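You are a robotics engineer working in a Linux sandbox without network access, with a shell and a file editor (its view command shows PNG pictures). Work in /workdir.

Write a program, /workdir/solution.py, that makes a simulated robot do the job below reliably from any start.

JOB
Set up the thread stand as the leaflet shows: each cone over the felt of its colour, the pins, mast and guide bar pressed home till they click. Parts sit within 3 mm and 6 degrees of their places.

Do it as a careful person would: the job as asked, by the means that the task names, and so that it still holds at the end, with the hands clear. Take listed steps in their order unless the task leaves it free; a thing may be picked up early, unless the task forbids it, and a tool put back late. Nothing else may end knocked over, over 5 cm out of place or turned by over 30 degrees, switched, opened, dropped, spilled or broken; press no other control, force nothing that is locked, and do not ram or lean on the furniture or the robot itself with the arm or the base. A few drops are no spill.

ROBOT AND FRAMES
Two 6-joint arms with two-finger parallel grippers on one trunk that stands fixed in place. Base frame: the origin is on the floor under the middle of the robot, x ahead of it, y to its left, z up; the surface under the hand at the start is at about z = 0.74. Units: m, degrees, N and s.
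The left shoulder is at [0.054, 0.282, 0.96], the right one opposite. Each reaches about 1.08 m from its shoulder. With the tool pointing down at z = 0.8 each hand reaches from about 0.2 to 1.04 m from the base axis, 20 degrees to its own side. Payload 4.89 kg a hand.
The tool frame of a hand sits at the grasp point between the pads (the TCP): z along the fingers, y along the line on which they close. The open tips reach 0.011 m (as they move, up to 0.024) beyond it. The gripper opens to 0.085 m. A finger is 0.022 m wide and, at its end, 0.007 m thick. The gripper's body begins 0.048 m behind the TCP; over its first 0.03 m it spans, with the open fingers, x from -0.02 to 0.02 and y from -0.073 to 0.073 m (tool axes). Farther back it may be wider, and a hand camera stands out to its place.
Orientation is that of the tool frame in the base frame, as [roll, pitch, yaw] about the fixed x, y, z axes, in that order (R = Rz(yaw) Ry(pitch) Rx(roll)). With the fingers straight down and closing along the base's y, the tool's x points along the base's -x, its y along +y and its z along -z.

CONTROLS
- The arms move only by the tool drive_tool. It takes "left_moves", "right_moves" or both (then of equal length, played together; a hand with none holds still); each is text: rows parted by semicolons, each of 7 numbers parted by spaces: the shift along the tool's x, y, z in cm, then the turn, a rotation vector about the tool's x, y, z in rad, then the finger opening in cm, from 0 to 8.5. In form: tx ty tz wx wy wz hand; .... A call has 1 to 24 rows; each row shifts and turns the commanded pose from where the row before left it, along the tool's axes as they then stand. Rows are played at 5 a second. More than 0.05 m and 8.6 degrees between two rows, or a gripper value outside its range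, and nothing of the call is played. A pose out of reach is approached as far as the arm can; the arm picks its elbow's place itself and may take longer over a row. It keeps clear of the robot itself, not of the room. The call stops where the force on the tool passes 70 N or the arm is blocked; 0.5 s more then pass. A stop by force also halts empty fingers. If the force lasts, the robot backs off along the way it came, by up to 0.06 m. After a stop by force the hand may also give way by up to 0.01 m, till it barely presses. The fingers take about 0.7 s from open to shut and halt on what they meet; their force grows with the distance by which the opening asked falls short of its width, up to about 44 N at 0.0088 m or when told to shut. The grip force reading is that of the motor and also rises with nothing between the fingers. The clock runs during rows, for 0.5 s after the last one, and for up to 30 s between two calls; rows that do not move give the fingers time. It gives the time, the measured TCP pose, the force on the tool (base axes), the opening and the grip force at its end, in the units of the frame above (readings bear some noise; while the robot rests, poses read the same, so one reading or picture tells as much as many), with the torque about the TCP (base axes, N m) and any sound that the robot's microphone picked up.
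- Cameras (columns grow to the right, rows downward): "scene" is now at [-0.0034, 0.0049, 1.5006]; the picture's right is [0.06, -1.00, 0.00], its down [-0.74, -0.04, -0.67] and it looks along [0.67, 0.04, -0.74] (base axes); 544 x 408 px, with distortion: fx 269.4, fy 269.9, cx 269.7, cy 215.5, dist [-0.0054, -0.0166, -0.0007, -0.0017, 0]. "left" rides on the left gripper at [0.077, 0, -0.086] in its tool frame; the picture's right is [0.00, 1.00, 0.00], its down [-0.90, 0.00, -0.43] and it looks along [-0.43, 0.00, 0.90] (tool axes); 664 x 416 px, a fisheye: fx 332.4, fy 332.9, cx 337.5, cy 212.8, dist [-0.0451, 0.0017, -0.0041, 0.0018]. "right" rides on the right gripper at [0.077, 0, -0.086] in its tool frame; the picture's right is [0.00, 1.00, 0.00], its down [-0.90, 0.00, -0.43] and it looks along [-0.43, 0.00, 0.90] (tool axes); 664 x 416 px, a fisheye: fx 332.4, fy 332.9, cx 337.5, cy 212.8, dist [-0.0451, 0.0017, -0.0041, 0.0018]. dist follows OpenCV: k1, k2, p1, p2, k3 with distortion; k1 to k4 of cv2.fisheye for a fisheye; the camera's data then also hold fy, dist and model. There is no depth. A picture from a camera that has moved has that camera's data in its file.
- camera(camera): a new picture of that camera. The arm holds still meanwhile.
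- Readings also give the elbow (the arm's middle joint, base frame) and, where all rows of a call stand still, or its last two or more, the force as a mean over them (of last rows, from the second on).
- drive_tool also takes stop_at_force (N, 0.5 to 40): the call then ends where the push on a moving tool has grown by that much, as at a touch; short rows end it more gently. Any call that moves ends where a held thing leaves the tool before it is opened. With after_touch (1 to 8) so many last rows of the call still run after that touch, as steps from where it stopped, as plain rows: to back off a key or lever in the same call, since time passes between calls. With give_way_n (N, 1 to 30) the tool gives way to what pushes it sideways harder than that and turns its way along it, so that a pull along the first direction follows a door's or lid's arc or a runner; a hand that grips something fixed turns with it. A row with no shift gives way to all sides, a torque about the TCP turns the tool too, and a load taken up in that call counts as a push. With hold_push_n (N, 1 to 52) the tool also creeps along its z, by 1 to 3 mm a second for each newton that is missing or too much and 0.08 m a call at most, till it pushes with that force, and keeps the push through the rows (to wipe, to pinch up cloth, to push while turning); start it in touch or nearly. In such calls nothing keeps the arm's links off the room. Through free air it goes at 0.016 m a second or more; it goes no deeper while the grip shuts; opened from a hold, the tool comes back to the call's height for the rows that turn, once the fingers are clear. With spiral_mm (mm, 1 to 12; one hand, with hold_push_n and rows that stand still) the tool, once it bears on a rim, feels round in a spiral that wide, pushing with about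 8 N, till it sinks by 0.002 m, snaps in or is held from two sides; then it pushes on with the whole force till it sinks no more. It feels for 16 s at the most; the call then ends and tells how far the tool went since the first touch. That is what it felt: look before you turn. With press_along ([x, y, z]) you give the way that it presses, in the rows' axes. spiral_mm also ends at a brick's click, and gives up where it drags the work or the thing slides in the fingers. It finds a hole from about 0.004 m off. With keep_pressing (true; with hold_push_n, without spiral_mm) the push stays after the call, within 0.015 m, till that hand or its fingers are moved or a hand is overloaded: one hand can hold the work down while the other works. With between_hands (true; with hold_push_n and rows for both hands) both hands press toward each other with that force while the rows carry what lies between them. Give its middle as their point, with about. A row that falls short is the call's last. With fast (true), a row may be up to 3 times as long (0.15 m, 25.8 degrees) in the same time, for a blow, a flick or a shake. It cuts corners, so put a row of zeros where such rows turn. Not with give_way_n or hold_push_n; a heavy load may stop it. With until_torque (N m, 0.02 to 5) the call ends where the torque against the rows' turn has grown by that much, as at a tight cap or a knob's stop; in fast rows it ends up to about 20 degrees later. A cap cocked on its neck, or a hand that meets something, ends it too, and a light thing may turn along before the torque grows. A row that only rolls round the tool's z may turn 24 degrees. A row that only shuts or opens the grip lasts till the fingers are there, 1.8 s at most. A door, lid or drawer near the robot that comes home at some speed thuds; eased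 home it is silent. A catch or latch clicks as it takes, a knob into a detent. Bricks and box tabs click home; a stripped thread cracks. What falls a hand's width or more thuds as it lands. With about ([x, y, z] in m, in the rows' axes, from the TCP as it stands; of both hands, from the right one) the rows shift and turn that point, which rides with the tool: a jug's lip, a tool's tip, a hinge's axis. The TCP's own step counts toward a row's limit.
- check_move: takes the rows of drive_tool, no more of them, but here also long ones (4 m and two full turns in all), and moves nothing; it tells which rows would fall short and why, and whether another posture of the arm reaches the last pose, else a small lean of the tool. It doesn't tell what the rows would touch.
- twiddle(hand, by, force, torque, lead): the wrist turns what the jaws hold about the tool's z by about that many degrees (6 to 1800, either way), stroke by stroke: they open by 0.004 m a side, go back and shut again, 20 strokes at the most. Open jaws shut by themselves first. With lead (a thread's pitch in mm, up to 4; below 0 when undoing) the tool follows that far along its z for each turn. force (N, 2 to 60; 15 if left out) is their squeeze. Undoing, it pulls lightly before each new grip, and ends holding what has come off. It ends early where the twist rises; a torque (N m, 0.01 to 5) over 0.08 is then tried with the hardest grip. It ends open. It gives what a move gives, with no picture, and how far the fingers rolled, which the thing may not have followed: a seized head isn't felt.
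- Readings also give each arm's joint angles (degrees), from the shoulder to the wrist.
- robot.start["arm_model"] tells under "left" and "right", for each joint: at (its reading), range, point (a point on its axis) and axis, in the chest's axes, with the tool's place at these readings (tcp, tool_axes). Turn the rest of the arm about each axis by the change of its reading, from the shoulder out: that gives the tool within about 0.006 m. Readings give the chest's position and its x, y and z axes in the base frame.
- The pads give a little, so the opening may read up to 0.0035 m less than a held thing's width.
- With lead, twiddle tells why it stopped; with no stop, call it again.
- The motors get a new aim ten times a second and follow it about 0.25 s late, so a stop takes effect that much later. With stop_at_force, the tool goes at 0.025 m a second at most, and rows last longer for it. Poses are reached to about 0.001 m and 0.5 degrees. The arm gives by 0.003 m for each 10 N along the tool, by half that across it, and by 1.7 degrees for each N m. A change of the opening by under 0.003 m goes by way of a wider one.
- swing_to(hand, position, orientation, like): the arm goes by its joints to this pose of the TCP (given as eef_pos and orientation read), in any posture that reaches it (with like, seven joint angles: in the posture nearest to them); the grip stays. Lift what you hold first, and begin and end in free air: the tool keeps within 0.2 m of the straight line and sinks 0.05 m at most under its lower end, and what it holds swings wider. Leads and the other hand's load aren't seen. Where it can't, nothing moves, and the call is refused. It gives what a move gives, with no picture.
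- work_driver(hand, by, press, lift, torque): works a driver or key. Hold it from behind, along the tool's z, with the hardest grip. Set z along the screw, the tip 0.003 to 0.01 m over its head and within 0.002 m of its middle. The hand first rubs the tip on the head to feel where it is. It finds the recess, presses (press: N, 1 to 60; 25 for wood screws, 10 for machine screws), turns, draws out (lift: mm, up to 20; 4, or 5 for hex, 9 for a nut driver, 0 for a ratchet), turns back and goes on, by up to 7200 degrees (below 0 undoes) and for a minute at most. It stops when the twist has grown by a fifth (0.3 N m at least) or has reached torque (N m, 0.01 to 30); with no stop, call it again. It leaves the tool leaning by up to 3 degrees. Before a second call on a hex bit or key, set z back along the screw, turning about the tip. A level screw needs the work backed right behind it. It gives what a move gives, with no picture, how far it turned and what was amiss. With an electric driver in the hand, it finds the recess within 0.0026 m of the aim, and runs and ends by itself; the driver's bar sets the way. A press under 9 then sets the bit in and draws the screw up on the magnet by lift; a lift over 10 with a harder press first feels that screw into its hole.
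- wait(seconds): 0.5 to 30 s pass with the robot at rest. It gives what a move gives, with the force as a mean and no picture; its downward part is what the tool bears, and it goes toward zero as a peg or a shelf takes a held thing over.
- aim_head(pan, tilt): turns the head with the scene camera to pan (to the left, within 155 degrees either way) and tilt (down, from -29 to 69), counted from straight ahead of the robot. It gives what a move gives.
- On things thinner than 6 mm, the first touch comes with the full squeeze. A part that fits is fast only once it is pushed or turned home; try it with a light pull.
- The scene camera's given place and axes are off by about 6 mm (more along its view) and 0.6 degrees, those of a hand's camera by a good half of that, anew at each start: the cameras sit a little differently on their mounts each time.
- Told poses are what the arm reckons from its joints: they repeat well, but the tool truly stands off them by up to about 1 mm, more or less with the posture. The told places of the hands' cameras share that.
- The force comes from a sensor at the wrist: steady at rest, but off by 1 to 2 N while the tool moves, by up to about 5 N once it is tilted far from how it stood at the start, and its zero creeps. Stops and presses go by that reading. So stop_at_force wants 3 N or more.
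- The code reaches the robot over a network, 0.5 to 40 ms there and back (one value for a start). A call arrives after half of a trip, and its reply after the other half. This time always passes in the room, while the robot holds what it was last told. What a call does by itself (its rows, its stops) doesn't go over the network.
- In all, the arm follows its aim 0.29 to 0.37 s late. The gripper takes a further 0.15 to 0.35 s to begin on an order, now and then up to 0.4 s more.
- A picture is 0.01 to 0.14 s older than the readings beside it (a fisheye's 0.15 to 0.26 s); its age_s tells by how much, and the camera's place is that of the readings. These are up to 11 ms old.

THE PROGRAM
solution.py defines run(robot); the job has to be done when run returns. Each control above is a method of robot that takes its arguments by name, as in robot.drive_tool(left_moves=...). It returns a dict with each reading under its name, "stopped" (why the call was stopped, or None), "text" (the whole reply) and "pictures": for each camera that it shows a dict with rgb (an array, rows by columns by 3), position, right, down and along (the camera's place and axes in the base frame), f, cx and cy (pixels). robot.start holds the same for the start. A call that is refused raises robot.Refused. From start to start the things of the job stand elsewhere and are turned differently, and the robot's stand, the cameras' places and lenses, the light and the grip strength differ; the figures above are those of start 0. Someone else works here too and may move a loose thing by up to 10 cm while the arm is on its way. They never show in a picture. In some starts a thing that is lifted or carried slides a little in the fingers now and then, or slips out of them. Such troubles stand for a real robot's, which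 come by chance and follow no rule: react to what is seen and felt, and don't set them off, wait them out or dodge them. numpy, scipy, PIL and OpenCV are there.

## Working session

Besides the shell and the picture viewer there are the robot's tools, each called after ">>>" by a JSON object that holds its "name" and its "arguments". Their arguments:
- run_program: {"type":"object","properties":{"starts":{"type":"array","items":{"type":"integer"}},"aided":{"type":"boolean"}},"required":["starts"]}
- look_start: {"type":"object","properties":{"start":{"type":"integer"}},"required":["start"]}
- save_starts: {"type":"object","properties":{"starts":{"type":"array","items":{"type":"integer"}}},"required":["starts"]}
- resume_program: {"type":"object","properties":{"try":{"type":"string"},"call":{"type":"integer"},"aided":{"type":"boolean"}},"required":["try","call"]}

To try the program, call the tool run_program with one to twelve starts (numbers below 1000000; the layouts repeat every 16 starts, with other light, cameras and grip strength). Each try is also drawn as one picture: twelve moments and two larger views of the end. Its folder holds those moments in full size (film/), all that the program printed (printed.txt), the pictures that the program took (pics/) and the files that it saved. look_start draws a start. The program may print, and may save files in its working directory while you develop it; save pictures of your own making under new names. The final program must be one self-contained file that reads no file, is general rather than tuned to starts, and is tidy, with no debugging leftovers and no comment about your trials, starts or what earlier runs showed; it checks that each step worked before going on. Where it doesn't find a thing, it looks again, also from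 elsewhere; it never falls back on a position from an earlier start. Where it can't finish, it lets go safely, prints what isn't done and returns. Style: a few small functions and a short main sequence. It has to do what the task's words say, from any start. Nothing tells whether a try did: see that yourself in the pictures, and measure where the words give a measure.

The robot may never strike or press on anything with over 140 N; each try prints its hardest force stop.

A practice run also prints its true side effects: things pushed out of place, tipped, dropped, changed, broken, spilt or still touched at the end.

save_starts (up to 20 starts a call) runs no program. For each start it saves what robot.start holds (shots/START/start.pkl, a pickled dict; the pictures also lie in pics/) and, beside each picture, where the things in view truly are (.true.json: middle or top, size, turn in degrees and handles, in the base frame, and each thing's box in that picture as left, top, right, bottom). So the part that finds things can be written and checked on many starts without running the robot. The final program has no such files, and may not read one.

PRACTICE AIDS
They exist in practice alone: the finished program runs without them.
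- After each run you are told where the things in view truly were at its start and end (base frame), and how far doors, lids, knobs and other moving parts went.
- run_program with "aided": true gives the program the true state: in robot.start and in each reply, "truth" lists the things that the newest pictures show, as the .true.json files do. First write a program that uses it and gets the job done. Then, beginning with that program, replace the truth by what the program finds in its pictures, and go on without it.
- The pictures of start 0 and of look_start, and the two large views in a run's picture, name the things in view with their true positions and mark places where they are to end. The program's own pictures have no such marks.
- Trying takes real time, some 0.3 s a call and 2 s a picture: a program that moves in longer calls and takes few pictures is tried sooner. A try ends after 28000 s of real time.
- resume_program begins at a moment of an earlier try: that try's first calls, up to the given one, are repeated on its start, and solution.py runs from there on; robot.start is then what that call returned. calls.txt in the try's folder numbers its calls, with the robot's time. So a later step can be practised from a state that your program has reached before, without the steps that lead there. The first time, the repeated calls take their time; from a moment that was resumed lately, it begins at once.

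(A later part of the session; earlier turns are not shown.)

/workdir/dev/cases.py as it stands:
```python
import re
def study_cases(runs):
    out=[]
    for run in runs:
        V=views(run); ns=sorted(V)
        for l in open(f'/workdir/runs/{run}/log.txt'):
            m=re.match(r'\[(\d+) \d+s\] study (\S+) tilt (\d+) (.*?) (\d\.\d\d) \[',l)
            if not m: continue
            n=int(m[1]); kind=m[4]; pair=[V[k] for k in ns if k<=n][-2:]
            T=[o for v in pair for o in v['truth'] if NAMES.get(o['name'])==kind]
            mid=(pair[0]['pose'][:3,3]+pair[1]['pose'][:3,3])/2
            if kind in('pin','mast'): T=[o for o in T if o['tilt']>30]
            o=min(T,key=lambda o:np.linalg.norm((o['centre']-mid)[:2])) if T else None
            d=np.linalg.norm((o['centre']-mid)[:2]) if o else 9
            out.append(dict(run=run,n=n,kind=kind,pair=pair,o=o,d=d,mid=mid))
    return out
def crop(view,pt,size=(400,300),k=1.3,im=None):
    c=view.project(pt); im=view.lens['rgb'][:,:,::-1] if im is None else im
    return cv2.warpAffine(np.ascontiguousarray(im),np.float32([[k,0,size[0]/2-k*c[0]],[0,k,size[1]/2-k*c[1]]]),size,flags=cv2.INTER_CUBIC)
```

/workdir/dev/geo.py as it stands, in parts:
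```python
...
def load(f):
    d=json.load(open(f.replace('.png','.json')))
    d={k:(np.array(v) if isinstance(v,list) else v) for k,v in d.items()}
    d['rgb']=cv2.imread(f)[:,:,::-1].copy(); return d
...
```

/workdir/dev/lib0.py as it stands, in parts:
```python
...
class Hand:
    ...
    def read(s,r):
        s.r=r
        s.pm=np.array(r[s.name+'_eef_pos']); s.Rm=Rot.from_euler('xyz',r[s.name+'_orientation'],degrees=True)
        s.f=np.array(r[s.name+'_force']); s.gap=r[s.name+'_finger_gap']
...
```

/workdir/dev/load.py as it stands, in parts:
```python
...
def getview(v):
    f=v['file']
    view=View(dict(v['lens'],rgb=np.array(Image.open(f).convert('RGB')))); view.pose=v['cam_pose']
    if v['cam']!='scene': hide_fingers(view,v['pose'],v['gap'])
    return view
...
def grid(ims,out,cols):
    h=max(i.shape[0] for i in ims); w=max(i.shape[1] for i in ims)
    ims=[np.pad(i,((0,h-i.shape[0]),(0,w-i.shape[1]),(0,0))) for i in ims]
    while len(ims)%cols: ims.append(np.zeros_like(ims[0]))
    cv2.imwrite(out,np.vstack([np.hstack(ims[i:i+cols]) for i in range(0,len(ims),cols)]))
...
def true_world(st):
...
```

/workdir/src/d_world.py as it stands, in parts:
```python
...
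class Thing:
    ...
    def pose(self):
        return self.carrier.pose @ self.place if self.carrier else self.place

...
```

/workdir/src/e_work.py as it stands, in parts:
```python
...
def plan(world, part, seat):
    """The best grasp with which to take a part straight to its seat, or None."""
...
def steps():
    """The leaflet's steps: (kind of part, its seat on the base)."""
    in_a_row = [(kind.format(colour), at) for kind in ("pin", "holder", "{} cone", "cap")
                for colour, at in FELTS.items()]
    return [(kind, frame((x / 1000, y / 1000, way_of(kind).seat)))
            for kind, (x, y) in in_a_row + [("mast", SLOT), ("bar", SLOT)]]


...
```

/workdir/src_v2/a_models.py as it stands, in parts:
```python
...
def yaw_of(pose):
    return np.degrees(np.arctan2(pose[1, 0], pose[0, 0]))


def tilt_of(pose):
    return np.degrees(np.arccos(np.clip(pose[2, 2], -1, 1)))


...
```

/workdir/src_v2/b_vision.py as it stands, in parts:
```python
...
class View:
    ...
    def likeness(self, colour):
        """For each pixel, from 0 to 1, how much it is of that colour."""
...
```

```bash
cd /workdir && for s in 8 9 10 11 12 13; do echo "#### $s"; grep -v -E "guess|travel|survey|carrier|calib|spotted|truth" runs/008_start$s/log.txt | awk '/===== holder/{f=1} /===== cap/{f=1} /===== (bar|pin|mast|.* cone)/{f=0} f' | grep -v -E "study .* (0\.[0-4][0-9]) \[" | sed -E 's/ F \[.*//; s/\[[0-9]+ [0-9]+s\]/&/; s/ yaw .* tilt/ T/; s/  +/ /g' | grep -v -E "plan |measured .* T 0$" | cut -c1-130 | head -24; done
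```

```text
#### 8
[142 380s] ===== holder
[151 393s] shut holder gap 0.0268
[155 400s] drive left [0.57 0.46 0.931] gap 0.0852 heard thud | 
[170 429s] study 0.55 tilt 180 holder 1.00 [0.6642 0.5155 0.7423] 1.1 err [ 0.3 0.6 -31.7] T 0
[170 429s] turnover holder: left cost 0.6 tilt 180->113 leans 10 58 rolls -10 7 [0.6151 0.46 0.7762]
[176 468s] shut holder gap 0.0268
[178 470s] TROUBLE the fingers did not get the holder
[184 482s] study 0.54 tilt 179 holder 1.00 [0.6643 0.5169 0.743 ] 2.3 err [ -0.9 0.8 -31. ] T 0
[184 482s] turnover holder: left cost 0.6 tilt 179->112 leans 10 57 rolls -11 7 [0.4944 0.42 0.7763]
[190 520s] shut holder gap 0.0268
[192 523s] TROUBLE the fingers did not get the holder
[198 534s] study 0.55 tilt 180 holder 1.00 [0.6647 0.5177 0.7429] 1.2 err [ -0.2 0.6 -31.1] T 0
[198 534s] turnover holder: left cost 0.6 tilt 180->112 leans 10 58 rolls -10 7 [0.6147 0.46 0.776 ]
[204 573s] shut holder gap 0.0264
[206 576s] TROUBLE the fingers did not get the holder
[212 587s] study 0.54 tilt 180 holder 1.00 [0.6645 0.5181 0.7428] 1.7 err [ -0.6 1.1 -31.2] T 0
[212 587s] turnover holder: left cost 0.6 tilt 180->112 leans 10 58 rolls -10 7 [0.6148 0.46 0.7761]
[218 626s] shut holder gap 0.0444
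[230 648s] study 0.45 tilt 112 holder 0.67 [0.6018 0.4561 0.7614] 74.3 err [-0.1 0.5 0.1] T 112
[230 648s] turnover holder: left cost 6.8 tilt 112->10 leans 40 62 rolls -159 -2 [0.5145 0.4684 0.7615]
[233 656s] measured holder 0.51 [0.601 0.4562 0.7615] 75.0 err [-0.8 0.8 0.2] T 112
[240 671s] study 0.33 tilt 112 holder 0.53 [0.6016 0.4562 0.7618] 75.5 err [-0.2 0.8 0.5] T 112
[248 687s] study 0.35 tilt 112 holder 0.54 [0.6015 0.4563 0.7618] 75.3 err [-0.3 0.9 0.4] T 112
[265 723s] study 0.33 tilt 112 holder 0.52 [0.6015 0.4564 0.7617] 75.1 err [-0.4 1. 0.3] T 112
#### 9
[34 122s] ===== cap
[41 137s] shut cap gap 0.0165
[45 144s] drive right [ 0.527 -0.412 0.924] gap 0.0852 heard thud | 
[52 157s] study 0.94 tilt 179 cap 1.00 [ 0.5559 -0.4206 0.7434] -0.8 err [ 0. 1.4 -10.6] T 0
[52 157s] turnover cap: right cost 0.3 tilt 179->124 leans 0 56 rolls 15 -5 [ 0.5238 -0.38 0.7692]
[58 196s] shut cap gap 0.0177
[60 200s] TROUBLE the fingers did not get the cap
[66 211s] study 0.94 tilt 1 cap 1.00 [ 0.5572 -0.4195 0.7401] 0.7 err [0.1 1.5 0.1] T 0
[66 211s] RESULT cap True
[110 309s] ===== holder
[118 328s] shut holder gap 0.0267
[122 335s] drive right [0.571 0.06 0.931] gap 0.0852 heard thud | 
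[130 353s] study 0.60 tilt 1 holder 0.98 [0.6302 0.0596 0.7401] -10.6 err [-1.2 1.4 0.1] T 0
[130 353s] RESULT holder True
#### 10
[34 91s] ===== holder
[40 109s] shut holder gap 0.0277
[44 116s] drive left [0.45 0.14 0.931] gap 0.0851 heard thud | 
[59 144s] study 0.62 tilt 179 holder 1.00 [0.5029 0.206 0.7429] 1.2 err [ -1. -0.1 -31.1] T 0
[59 144s] turnover holder: right cost 0.6 tilt 179->113 leans 10 57 rolls 14 -5 [ 0.6545 -0.4199 0.7761]
[67 190s] shut holder gap 0.0277
[69 192s] TROUBLE the fingers did not get the holder
[77 210s] study 0.62 tilt 180 holder 1.00 [0.5036 0.2066 0.7431] 2.5 err [ -1.2 -0.5 -30.9] T 0
[77 210s] turnover holder: right cost 0.6 tilt 180->113 leans 10 58 rolls 13 -5 [ 0.6544 -0.4199 0.776 ]
[85 256s] shut holder gap 0.0277
[87 258s] TROUBLE the fingers did not get the holder
[95 276s] study 0.61 tilt 180 holder 1.00 [0.5044 0.2079 0.744 ] 2.8 err [ -0.7 -0.1 -30. ] T 0
[95 276s] turnover holder: right cost 0.6 tilt 180->112 leans 10 58 rolls 12 -5 [ 0.6537 -0.42 0.7757]
[103 322s] shut holder gap 0.0277
[105 325s] TROUBLE the fingers did not get the holder
[113 343s] study 0.61 tilt 0 holder 1.00 [0.5049 0.2087 0.7398] 0.6 err [-1.3 -0.3 -0.2] T 0
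[113 343s] RESULT holder True
[294 828s] ===== cap
[300 841s] shut cap gap 0.0176
[304 848s] drive left [0.45 0.02 0.924] gap 0.0851 heard thud | 
[311 860s] study 0.95 tilt 121 cap 0.98 [0.4554 0.0197 0.7551] 13.2 err [-0.8 -0.3 0.5] T 120
[311 860s] turnover cap: right cost 6.7 tilt 121->20 leans 40 61 rolls -77 -5 [ 0.6376 -0.42 0.7629]
[315 873s] measured cap 0.67 [0.4562 0.0192 0.755 ] 13.3 err [-0. -0.7 0.4] T 120
[318 878s] shut cap gap 0.0297
#### 11
[127 282s] ===== cap
[134 297s] shut cap gap 0.018
[138 305s] drive left [0.489 0.134 0.929] gap 0.0853 heard thud | 
[145 317s] study 0.93 tilt 1 cap 1.00 [0.4986 0.1402 0.74 ] 0.8 err [ 1.7 -0.8 -0. ] T 0
[145 317s] RESULT cap True
[165 359s] ===== holder
[172 387s] shut holder gap 0.0269
[176 395s] drive left [0.454 0.297 0.93 ] gap 0.0847 heard thud | 
[277 605s] TROUBLE the holder is nowhere to be seen
[379 821s] TROUBLE the holder is nowhere to be seen
[482 1039s] TROUBLE the holder is nowhere to be seen
[585 1254s] TROUBLE the holder is nowhere to be seen
[688 1468s] TROUBLE the holder is nowhere to be seen
[790 1682s] TROUBLE the holder is nowhere to be seen
[790 1682s] RESULT holder False
#### 12
[121 350s] ===== holder
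[128 367s] shut holder gap 0.0267
[132 374s] drive left [0.571 0.34 0.931] gap 0.0852 heard thud | 
[147 403s] study 0.52 tilt 112 holder 0.78 [0.565 0.2941 0.7616] -118.8 err [-0.8 -1.2 0.3] T 112
[147 403s] turnover holder: left cost 4.6 tilt 112->10 leans 40 62 rolls 36 2 [0.5967 0.34 0.7616]
[150 412s] measured holder 0.64 [0.5651 0.2943 0.7613] -118.9 err [-0.8 -1. 0.1] T 112
[153 418s] shut holder gap 0.0447
[165 440s] study 0.66 tilt 180 holder 1.00 [0.582 0.34 0.7424] 0.4 err [ -0.9 -1. -31.6] T 0
[165 440s] turnover holder: left cost 0.6 tilt 180->113 leans 10 58 rolls -26 2 [0.615 0.3401 0.7762]
[168 474s] turnover holder: left cost 0.6 tilt 180->113 leans 10 58 rolls -24 2 [0.6148 0.3401 0.7761]
[174 511s] shut holder gap 0.0444
[186 533s] study 0.56 tilt 112 holder 0.81 [0.5992 0.341 0.7615] 93.8 err [-1.1 -0.6 0.2] T 112
[186 533s] turnover holder: left cost 6.2 tilt 112->10 leans 60 42 rolls 0 7 [0.5667 0.34 0.7649]
[189 541s] measured holder 0.60 [0.5989 0.3407 0.7615] 94.2 err [-1.4 -0.7 0.2] T 112
[192 546s] shut holder gap 0.0444
[204 568s] study 0.65 tilt 180 holder 1.00 [0.5742 0.3393 0.7428] -0.6 err [ -0.8 -0.8 -31.2] T 0
[204 568s] turnover holder: left cost 0.6 tilt 180->112 leans 10 58 rolls -25 2 [0.6148 0.34 0.7761]
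[210 607s] shut holder gap 0.0276
[212 609s] TROUBLE the fingers did not get the holder
[218 621s] study 0.66 tilt 179 holder 1.00 [0.5747 0.3394 0.7426] -1.2 err [ -0.3 -0.8 -31.4] T 0
[218 621s] turnover holder: left cost 0.6 tilt 179->112 leans 10 57 rolls -25 2 [0.6149 0.3401 0.7762]
[224 659s] shut holder gap 0.0276
[226 662s] TROUBLE the fingers did not get the holder
[226 662s] RESULT holder False
#### 13
[248 666s] ===== cap
[254 679s] shut cap gap 0.0175
[258 687s] drive left [ 0.769 -0.019 0.925] gap 0.0851 heard thud | 
[266 706s] study 0.93 tilt 1 cap 1.00 [ 0.7791 -0.0156 0.74 ] -0.4 err [0. 0.3 0. ] T 0
[266 706s] RESULT cap True
[266 706s] ===== holder
[273 722s] shut holder gap 0.0252
[277 729s] drive left [0.533 0.461 0.93 ] gap 0.0847 heard thud | 
[284 741s] study 0.56 tilt 180 holder 1.00 [0.548 0.4595 0.7428] -0.3 err [ -1. 1.6 -31.2] T 0
[284 741s] turnover holder: left cost 0.6 tilt 180->112 leans 10 58 rolls -10 9 [0.4947 0.4599 0.7761]
[290 780s] shut holder gap 0.0273
[292 783s] TROUBLE the fingers did not get the holder
[298 794s] study 0.55 tilt 180 holder 1.00 [0.5478 0.4615 0.7425] -1.5 err [ -0.1 1.6 -31.5] T 0
[298 794s] turnover holder: left cost 0.6 tilt 180->113 leans 10 58 rolls -8 9 [0.4949 0.46 0.7762]
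[304 829s] shut holder gap 0.0276
[306 832s] TROUBLE the fingers did not get the holder
[312 843s] study 0.56 tilt 180 holder 1.00 [0.5475 0.463 0.7429] -1.4 err [ -0.6 1. -31.1] T 0
[312 843s] turnover holder: left cost 0.5 tilt 180->112 leans 10 58 rolls -8 9 [0.4947 0.46 0.7761]
[318 883s] shut holder gap 0.0276
[320 886s] TROUBLE the fingers did not get the holder
[326 897s] study 0.55 tilt 179 holder 1.00 [0.5477 0.4644 0.7432] -1.9 err [ -0.5 1.2 -30.8] T 0
[326 897s] turnover holder: left cost 0.5 tilt 179->112 leans 10 57 rolls -8 9 [0.4943 0.46 0.7762]
[332 931s] shut holder gap 0.0276
[334 934s] TROUBLE the fingers did not get the holder
```

```bash
cd /workdir && cat > dev/pl.py <<'EOF'
import os; os.environ['OMP_NUM_THREADS']=os.environ['OPENBLAS_NUM_THREADS']='1'
exec(open('/workdir/dev/load.py').read())
cv2.setNumThreads(1)
import multiprocessing as mp
def one(st):
    global log
    L=[]; log=lambda *a:L.append(a)
    w=true_world(st); out=[f'{st}: base {w.base.pose[:2,3].round(2)} {yaw_of(w.base.pose):.0f}']
    for kind,seat in steps():
        part=next((p for p in w.parts if p.kind==kind and not p.home and p.known),None)
        if part is None: out.append(f'{kind}:?'); continue
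        g=plan(w,part,seat)
        if g is None: out.append(f'NOWAY {kind} {part.pose[:2,3].round(3)} {yaw_of(part.pose):.0f}')
        else:
            c=float(L[-1][0].split('cost ')[1].split()[0])
            if c>3 or kind=='bar': out.append(f'{kind} c{c} l{180-tilt_of(g.hold):.0f} {part.pose[:2,3].round(2)} {yaw_of(part.pose):.0f}')
        part.place,part.carrier,part.home=seat,w.base,True
    return ' | '.join(out)
if __name__=='__main__':
    with mp.Pool(2) as p:
        for r in p.map(one,range(16),1): print(r)
EOF
time python3 dev/pl.py
```

```text
0: base [0.7  0.06] -89 | bar c1.9 l0 [0.83 0.02] -119
1: base [0.65 0.09] -156 | yellow cone c4.3 l16 [ 0.95 -0.05] 36 | cap c7.1 l30 [ 1.04 -0.19] -74 | bar c3.4 l8 [0.93 0.12] -147
2: base [0.59 0.03] -3 | NOWAY bar [0.948 0.169] -105
3: base [0.73 0.01] -86 | bar c2.2 l0 [ 0.61 -0.07] 82
4: base [ 0.66 -0.08] -18 | NOWAY pin [0.7  0.81] 0 | NOWAY pin [0.7   0.865] 0 | NOWAY pin [0.7  0.92] 0 | holder c5.2 l8 [0.97 0.18] 175 | NOWAY mast [0.7   0.985] 0 | bar c1.7 l0 [0.88 0.07] -87
5: base [0.46 0.03] -96 | bar c1.8 l0 [0.72 0.32] 158
6: base [0.68 0.13] -87 | bar c2.2 l0 [0.81 0.07] 80
7: base [0.56 0.02] -29 | holder c9.2 l30 [1.04 0.22] 154 | bar c1.7 l0 [0.8  0.06] 86
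8: base [0.75 0.08] -89 | NOWAY pin [0.7  0.81] 0 | NOWAY pin [0.7   0.865] 0 | NOWAY pin [0.7  0.92] 0 | NOWAY mast [0.7   0.985] 0 | bar c3.9 l8 [0.89 0.04] 91
9: base [ 0.67 -0.14] -5 | holder c4.4 l8 [0.77 0.28] 158 | bar c1.8 l0 [ 0.88 -0.12] -92
10: base [0.65 0.06] -84 | bar c1.8 l0 [0.82 0.05] 48
11: base [ 0.72 -0.05] -90 | bar c6.5 l16 [ 0.93 -0.08] 87
12: base [0.73 0.09] -0 | holder c6.2 l16 [1.02 0.32] -103 | holder c6.1 l16 [0.93 0.04] 174 | red cone c4.2 l16 [ 0.93 -0.05] 37 | bar c1.2 l0 [ 0.73 -0.06] 165
13: base [0.64 0.03] -95 | bar c2.0 l0 [ 0.75 -0.05] 81
14: base [ 0.75 -0.  ] -89 | bar c3.9 l8 [0.87 0.02] 76
15: base [0.49 0.14] -23 | bar c1.6 l0 [0.71 0.1 ] -75
real	0m26.889s
user	0m51.986s
sys	0m0.261s
```

```bash
cd /workdir && cat > dev/t2.py <<'EOF'
exec(open('/workdir/dev/load.py').read()); exec(open('/workdir/dev/cases.py').read())
C=study_cases([f'008_start{s}' for s in (9,11,13)]); ims=[]; seen=set()
for c in C:
    if c['o'] and c['d']<0.09 and (c['kind']=='mast' or c['kind']=='holder' and c['run'].endswith('11')) and (c['run'],c['kind']) not in seen:
        seen.add((c['run'],c['kind'])); print(c['run'],c['n'],c['kind'],c['o'])
        for v in c['pair']:
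            w=getview(v); ims.append(crop(w,c['o']['centre'],(380,280),1.1))
            L=cv2.cvtColor(np.uint8(w.likeness('shiny' if c['kind']=='mast' else 'black')*255),cv2.COLOR_GRAY2BGR); ims.append(crop(w,c['o']['centre'],(380,280),1.1,L))
grid(ims,'/workdir/o.png',4)
EOF
python3 dev/t2.py
```

```text
008_start9 270 mast {'name': 'flat mast', 'centre': [0.719, 0.38, 0.746], 'size': [0.022, 0.014, 0.161], 'yaw': -146.0, 'tilt': 91, 'foot_top_z': [0.738, 0.754]}
008_start11 191 holder {'name': 'black cone holder', 'centre': [0.801, 0.221, 0.755], 'size': [0.048, 0.048, 0.034], 'yaw': -44.0, 'tilt': 112, 'foot_top_z': [0.72, 0.791]}
008_start11 834 mast {'name': 'flat mast', 'centre': [0.596, 0.401, 0.75], 'size': [0.022, 0.014, 0.161], 'yaw': 150.0, 'tilt': 91, 'foot_top_z': [0.738, 0.762]}
008_start13 51 mast {'name': 'flat mast', 'centre': [0.681, 0.386, 0.746], 'size': [0.022, 0.014, 0.161], 'yaw': -143.0, 'tilt': 91, 'foot_top_z': [0.738, 0.754]}
```

View /workdir/o.png

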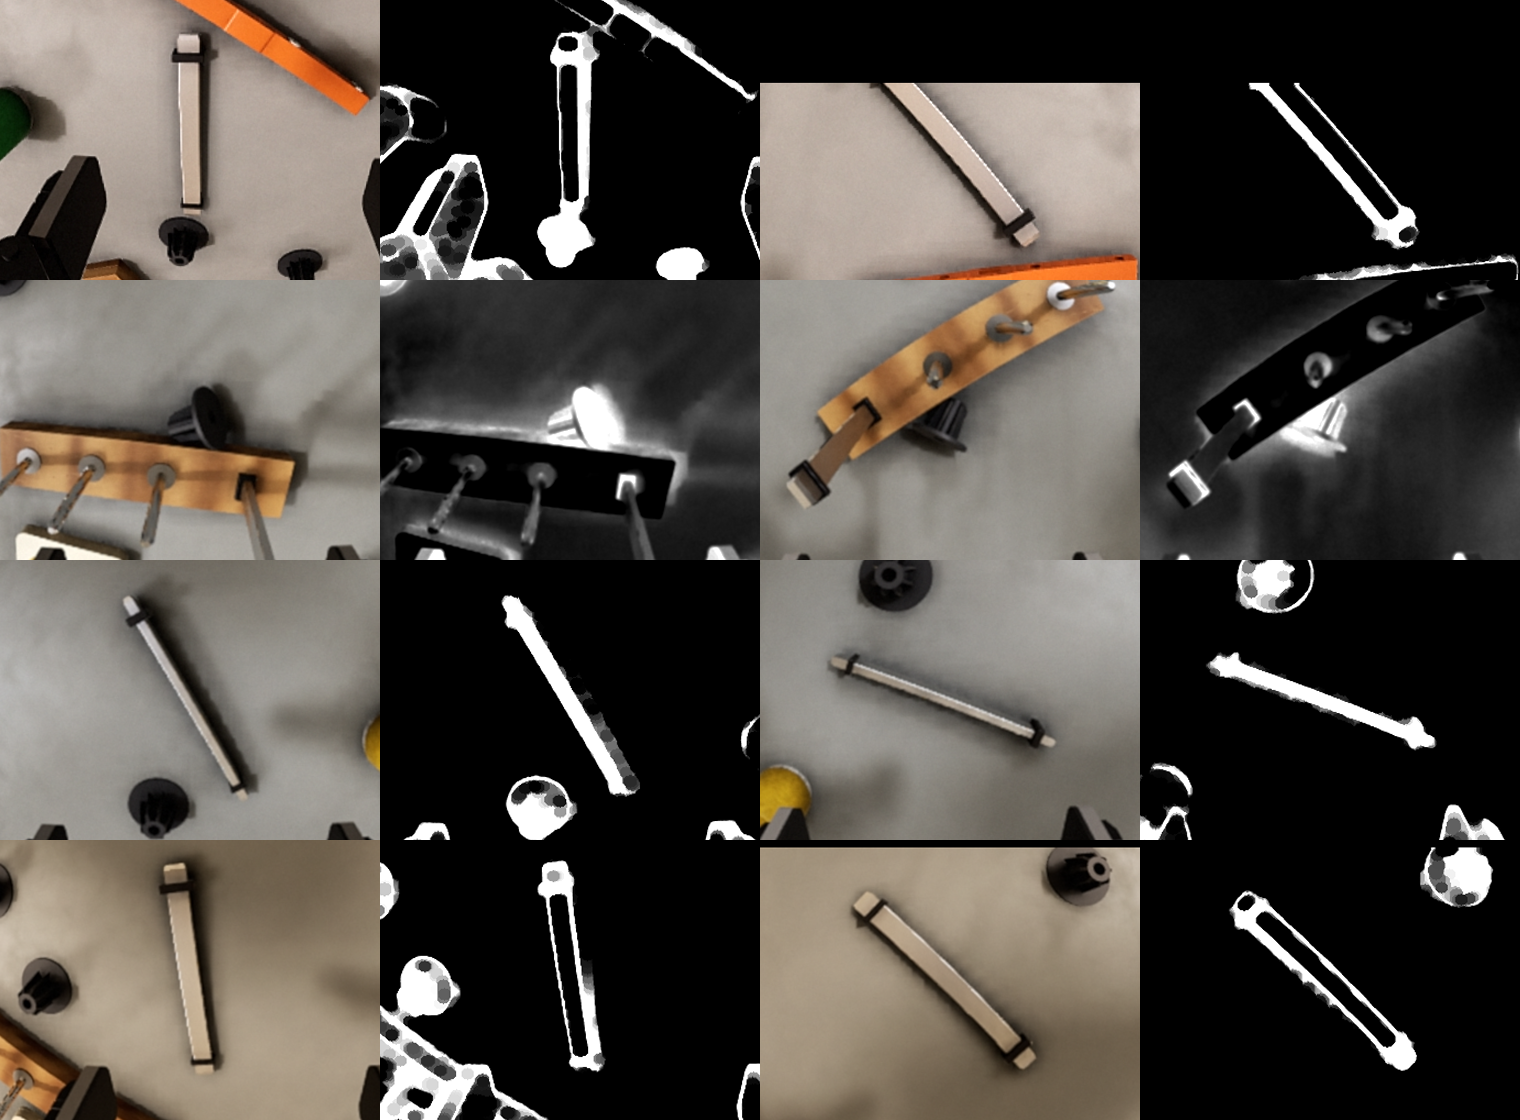

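```bash
cd /workdir && for r in 007_start0 007_start3 007_start6; do echo == $r; grep -m1 -B5 -A1 "TROUBLE.*slipped" runs/$r/log.txt | cut -c1-200; done; grep -h "again" runs/00[78]*/log.txt | wc -l;  grep -h "again" runs/00[78]*/log.txt | cut -c1-210 | head -12
```

```text
== 007_start0
[125 219s] travel left [0.823 0.428 0.823] cost 0.69 top 1.050
[128 225s] measured (0.70) holder 0.92 [0.8266 0.4277 0.7399] -0.0 err [ 0.6 -0.3 -0.1] yaw -41.0 tilt 0
[131 229s] shut holder gap 0.0224 F [-0.2 -0.6  0.4] 
[133 231s] travel left [ 0.682 -0.032  0.91 ] cost 0.86 top 0.935
[134 234s]   drive left [0.79  0.313 0.935] gap 0.0 heard thud | stopped in row 9 (left hand): the held thing left the tool; the commanded pose is now the measured one 
[134 234s] TROUBLE holder the holder slipped out of the fingers
[138 239s] travel left [0.36 0.42 1.05] cost 0.56 top 1.050
== 007_start3
[108 196s] travel left [0.555 0.207 0.823] cost 0.52 top 1.053
[111 202s] measured (0.62) holder 0.89 [0.5552 0.2058 0.74  ] 0.0 err [-0.8  0.8  0. ] yaw -73.0 tilt 0
[114 206s] shut holder gap 0.0242 F [-0.2 -0.4  0.7] snap
[116 209s] travel left [0.718 0.013 0.91 ] cost 0.63 top 0.935
[117 211s]   drive left [0.584 0.173 0.934] gap 0.0 heard None | stopped in row 7 (left hand): the held thing left the tool; the commanded pose is now the measured one 
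[117 211s] TROUBLE holder the holder slipped out of the fingers
[121 216s] travel left [0.36 0.42 1.05] cost 0.45 top 1.050
== 007_start6
[144 284s] travel right [ 0.958 -0.172  0.856] cost 0.94 top 1.052
[148 292s] measured (0.80) yellow cone 0.95 [ 0.9488 -0.1676  0.7398] -0.0 err [-0.2 -0.6 -0.2] yaw 54.0 tilt 0
[151 297s] shut yellow cone gap 0.0405 F [0.3 0.3 1.1] 
[153 299s] travel right [0.66  0.212 0.932] cost 0.87 top 0.957
[154 303s]   drive right [0.719 0.072 0.956] gap 0.0 heard thud | stopped in row 15 (right hand): the held thing left the tool; the commanded pose is now the measured one 
[154 303s] TROUBLE yellow cone the yellow cone slipped out of the fingers
[158 308s] travel right [ 0.36 -0.42  1.05] cost 0.70 top 1.050
9
[81 153s]   again 0.80 pin gap 0.008 F [-0.7 -0.2 -0.2] shift [-0.1 -0.5 -0. ] rot [0. 0. 0.] err(tool) [-1.6 -0.9 -0.1] prior err [-1.4 -0.4 -0.1] tilt 0 vs 0.4 snap
[238 404s]   again 0.67 cap gap 0.0168 F [ 0.2 -0.7 -0.4] shift [-0.2 -0.1  2.1] rot [ 0.   5.3 -0. ] err(tool) [-0.7 -0.9  2.1] prior err [ 0.1 -0.8  0. ] tilt 0 vs 5.5 
[275 465s]   again 0.69 bar gap 0.018 F [ 0.  -0.5 -0.4] shift [-0.2  0.5 -0.7] rot [-0.  -0.4  0. ] err(tool) [ 1.6  0.6 -1.6] prior err [ 1.8  0.1 -0.9] tilt 0 vs 0.4 
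[45 102s]   again 0.71 pin gap 0.0081 F [-0.1  0.2  0.2] shift [-2.5 -1.6 -0.1] rot [ 0.  -0.2  0. ] err(tool) [-1.8 -1.6 -0.1] prior err [ 0.6 -0.   0. ] tilt 0 vs 0.4 
[75 142s]   again 0.78 pin gap 0.0081 F [-0.1  0.   0. ] shift [-2.4 -1.6 -0.1] rot [ 0.  -0.2  0. ] err(tool) [-2.1 -1.6 -0.3] prior err [ 0.2 -0.1 -0.2] tilt 0 vs 0.5 snap
[95 171s]   again 0.77 pin gap 0.0081 F [ 0.2 -0.2  0.3] shift [-1.5 -1.5 -0.1] rot [ 0.  -0.1 -0. ] err(tool) [-2.4 -1.8  0.6] prior err [-1.  -0.4  0.7] tilt 0 vs 0.3 snap
[166 286s]   again 0.72 yellow cone gap 0.0423 F [ 0.2  0.2 -0.1] shift [-0.4  0.5 -0.2] rot [ 0.   0.2 -0. ] err(tool) [-0.5  0.7 -0.2] prior err [-0.   0.2 -0.1] tilt 0 vs 0.1 
[65 122s]   again 0.72 pin gap 0.0074 F [-0.7 -0.8 -0.2] shift [-0.5  1.  -0. ] rot [-0. -0.  0.] err(tool) [-1.5  1.1  0.2] prior err [-1.   0.1  0.2] tilt 0 vs 0.1 snap
[83 148s]   again 0.79 pin gap 0.0074 F [ 0.2 -0.7 -0.2] shift [-0.4  1.  -0. ] rot [-0. -0.  0.] err(tool) [-0.3  1.2 -0.1] prior err [ 0.   0.2 -0.1] tilt 0 vs 0.1 snap
```

```bash
cd /workdir && diff -r src_v2 src | head -70
```

```text
diff -r src_v2/d_world.py src/d_world.py
2a3
> RODS = ("pin", "mast")
121,123c122
<         for other in self.things(but=[thing, self.leaflet]):
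<             view.hide([layer for layer in other.layers()
<                        if layer[0] == colour or layer[0] and other is not self.base])
---
>         self.hide_others(view, thing)
126c125,132
<         return [(score, pose) for score, pose in finds if score > 0.3]
---
>         return finds
> 
>     def hide_others(self, view, thing):
>         """Leave out of a picture the known things, or the bits of them, that a thing resembles."""
>         colour = main_colour(thing.kind)
>         for other in self.things(but=[thing, self.leaflet]):
>             low = other in (self.base, self.block)
>             view.hide([layer for layer in other.layers() if layer[0] == colour or not low])
130a137,138
>     if kind in RODS:
>         return "shiny"
137c145
<     finds = [match(view, layers, frame((x, y, TABLE)) @ turn("z", yaw) @ slope, (0, 0, 0), 22)
---
>     finds = [match([view], layers, frame((x, y, TABLE)) @ turn("z", yaw) @ slope, (0, 0, 0), 0.09)
263c271
<     score, pose = match(view, layers, world.base.pose, (0, 0, 0), 12)
---
>     score, pose = match([view], layers, world.base.pose, (0, 0, 0), 0.045)
diff -r src_v2/e_work.py src/e_work.py
120c120
<     elif part.kind in ("pin", "mast"):
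---
>     elif part.kind in RODS:
163c163
<     rests = [rest for rest in TILTS[family(part.kind)] if rest or part.kind not in ("pin", "mast")]
---
>     rests = [rest for rest in TILTS[family(part.kind)] if rest or part.kind not in RODS]
188c188
<         pose = match(view, layers, pose, MIDDLES[part.kind], 40)[1]
---
>         pose = match([view], layers, pose, MIDDLES[part.kind], 0.022)[1]
250c250
<     attitude = turn("x", 90) if arm.part.kind in ("pin", "mast") else np.eye(4)
---
>     attitude = turn("x", 90) if arm.part.kind in RODS else np.eye(4)
313c313
<     if not measure_grip(arm, view) and part.kind not in ("pin", "mast"):
---
>     if not measure_grip(arm, view) and part.kind not in RODS:
```

```bash
cd /workdir && grep -v guess runs/008_start8/log.txt | awk '/===== cap/,/===== pin/' | cut -c1-190 | grep -v "spotted" | sed -n 5,24p;  grep -v guess runs/008_start10/log.txt | awk '/===== cap/,/===== pin/' | cut -c1-190 | grep -v -E "spotted|travel" | tail -5; cat dev/geo.py | head -5; grep -rn "wall" dev/*.py | head -3
```

```text
[509 1220s] shut cap gap 0.018 F [-0.7 -0.4  1.2] thudthudthud
[511 1223s] travel left [0.568 0.452 0.924] cost 0.59 top 0.924
[513 1228s]   drive left [0.568 0.453 0.922] gap 0.0852 heard thud |  
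[514 1231s] travel left [0.58  0.461 0.9  ] cost 0.04 top 0.922
[517 1235s] travel left [0.58  0.461 0.9  ] cost 0.00 top 0.900
[520 1241s] study 0.90 tilt 120 cap 0.87 [0.5832 0.4694 0.7539] 131.4 err [-0.4  0.6 -0.7] yaw -53.6 tilt 120
[520 1241s] turnover cap: left cost 9.2 tilt 120->20 leans 60 40 rolls -8 -12 [0.5675 0.4528 0.7667]
[520 1241s] travel left [0.595 0.481 0.812] cost 0.55 top 0.900
[523 1249s] measured cap 0.88 [0.5833 0.4696 0.7539] 131.7 err [-0.3  0.8 -0.6] yaw -53.3 tilt 120
[525 1251s] shut cap gap 0.0584 F [-0.8 -1.1  6.2] thudthudthudthud
[527 1253s] TROUBLE the fingers did not get the cap
[527 1253s] travel left [0.588 0.474 0.9  ] cost 0.29 top 0.900
[530 1260s] travel left [0.588 0.474 0.9  ] cost 0.00 top 0.900
[533 1266s] study 0.87 tilt 121 cap 0.85 [0.5832 0.4695 0.7534] 139.4 err [-0.6  0.8 -1.2] yaw -45.6 tilt 120
[533 1266s] turnover cap: left cost 9.3 tilt 121->20 leans 40 61 rolls 165 -6 [0.4779 0.14   0.7629]
[533 1266s] travel left [0.592 0.479 0.814] cost 0.09 top 0.900
[537 1277s] measured cap 0.23 [0.5813 0.4683 0.7533] 138.3 err [-2.4 -0.5 -1.2] yaw -46.7 tilt 120
[537 1277s] travel left [0.587 0.474 0.9  ] cost 0.09 top 0.900
[540 1282s] travel left [0.587 0.474 0.9  ] cost 0.00 top 0.900
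[543 1288s] study 0.88 tilt 121 cap 0.84 [0.5827 0.4695 0.7537] 130.4 err [-0.9  0.5 -0.9] yaw -54.6 tilt 120
[337 938s] shut cap gap 0.0176 F [0.1 1.3 4.9] thudthudthud
[339 941s] TROUBLE the fingers did not get the cap
[345 952s] study 0.94 tilt 1 cap 1.00 [ 0.6186 -0.423   0.7401] -0.2 err [-0.4  0.1  0.1] yaw 63.8 tilt 0
[345 952s] RESULT cap True
[345 952s] ===== pin
import numpy as np, cv2, json
def load(f):
    d=json.load(open(f.replace('.png','.json')))
    d={k:(np.array(v) if isinstance(v,list) else v) for k,v in d.items()}
    d['rgb']=cv2.imread(f)[:,:,::-1].copy(); return d
```

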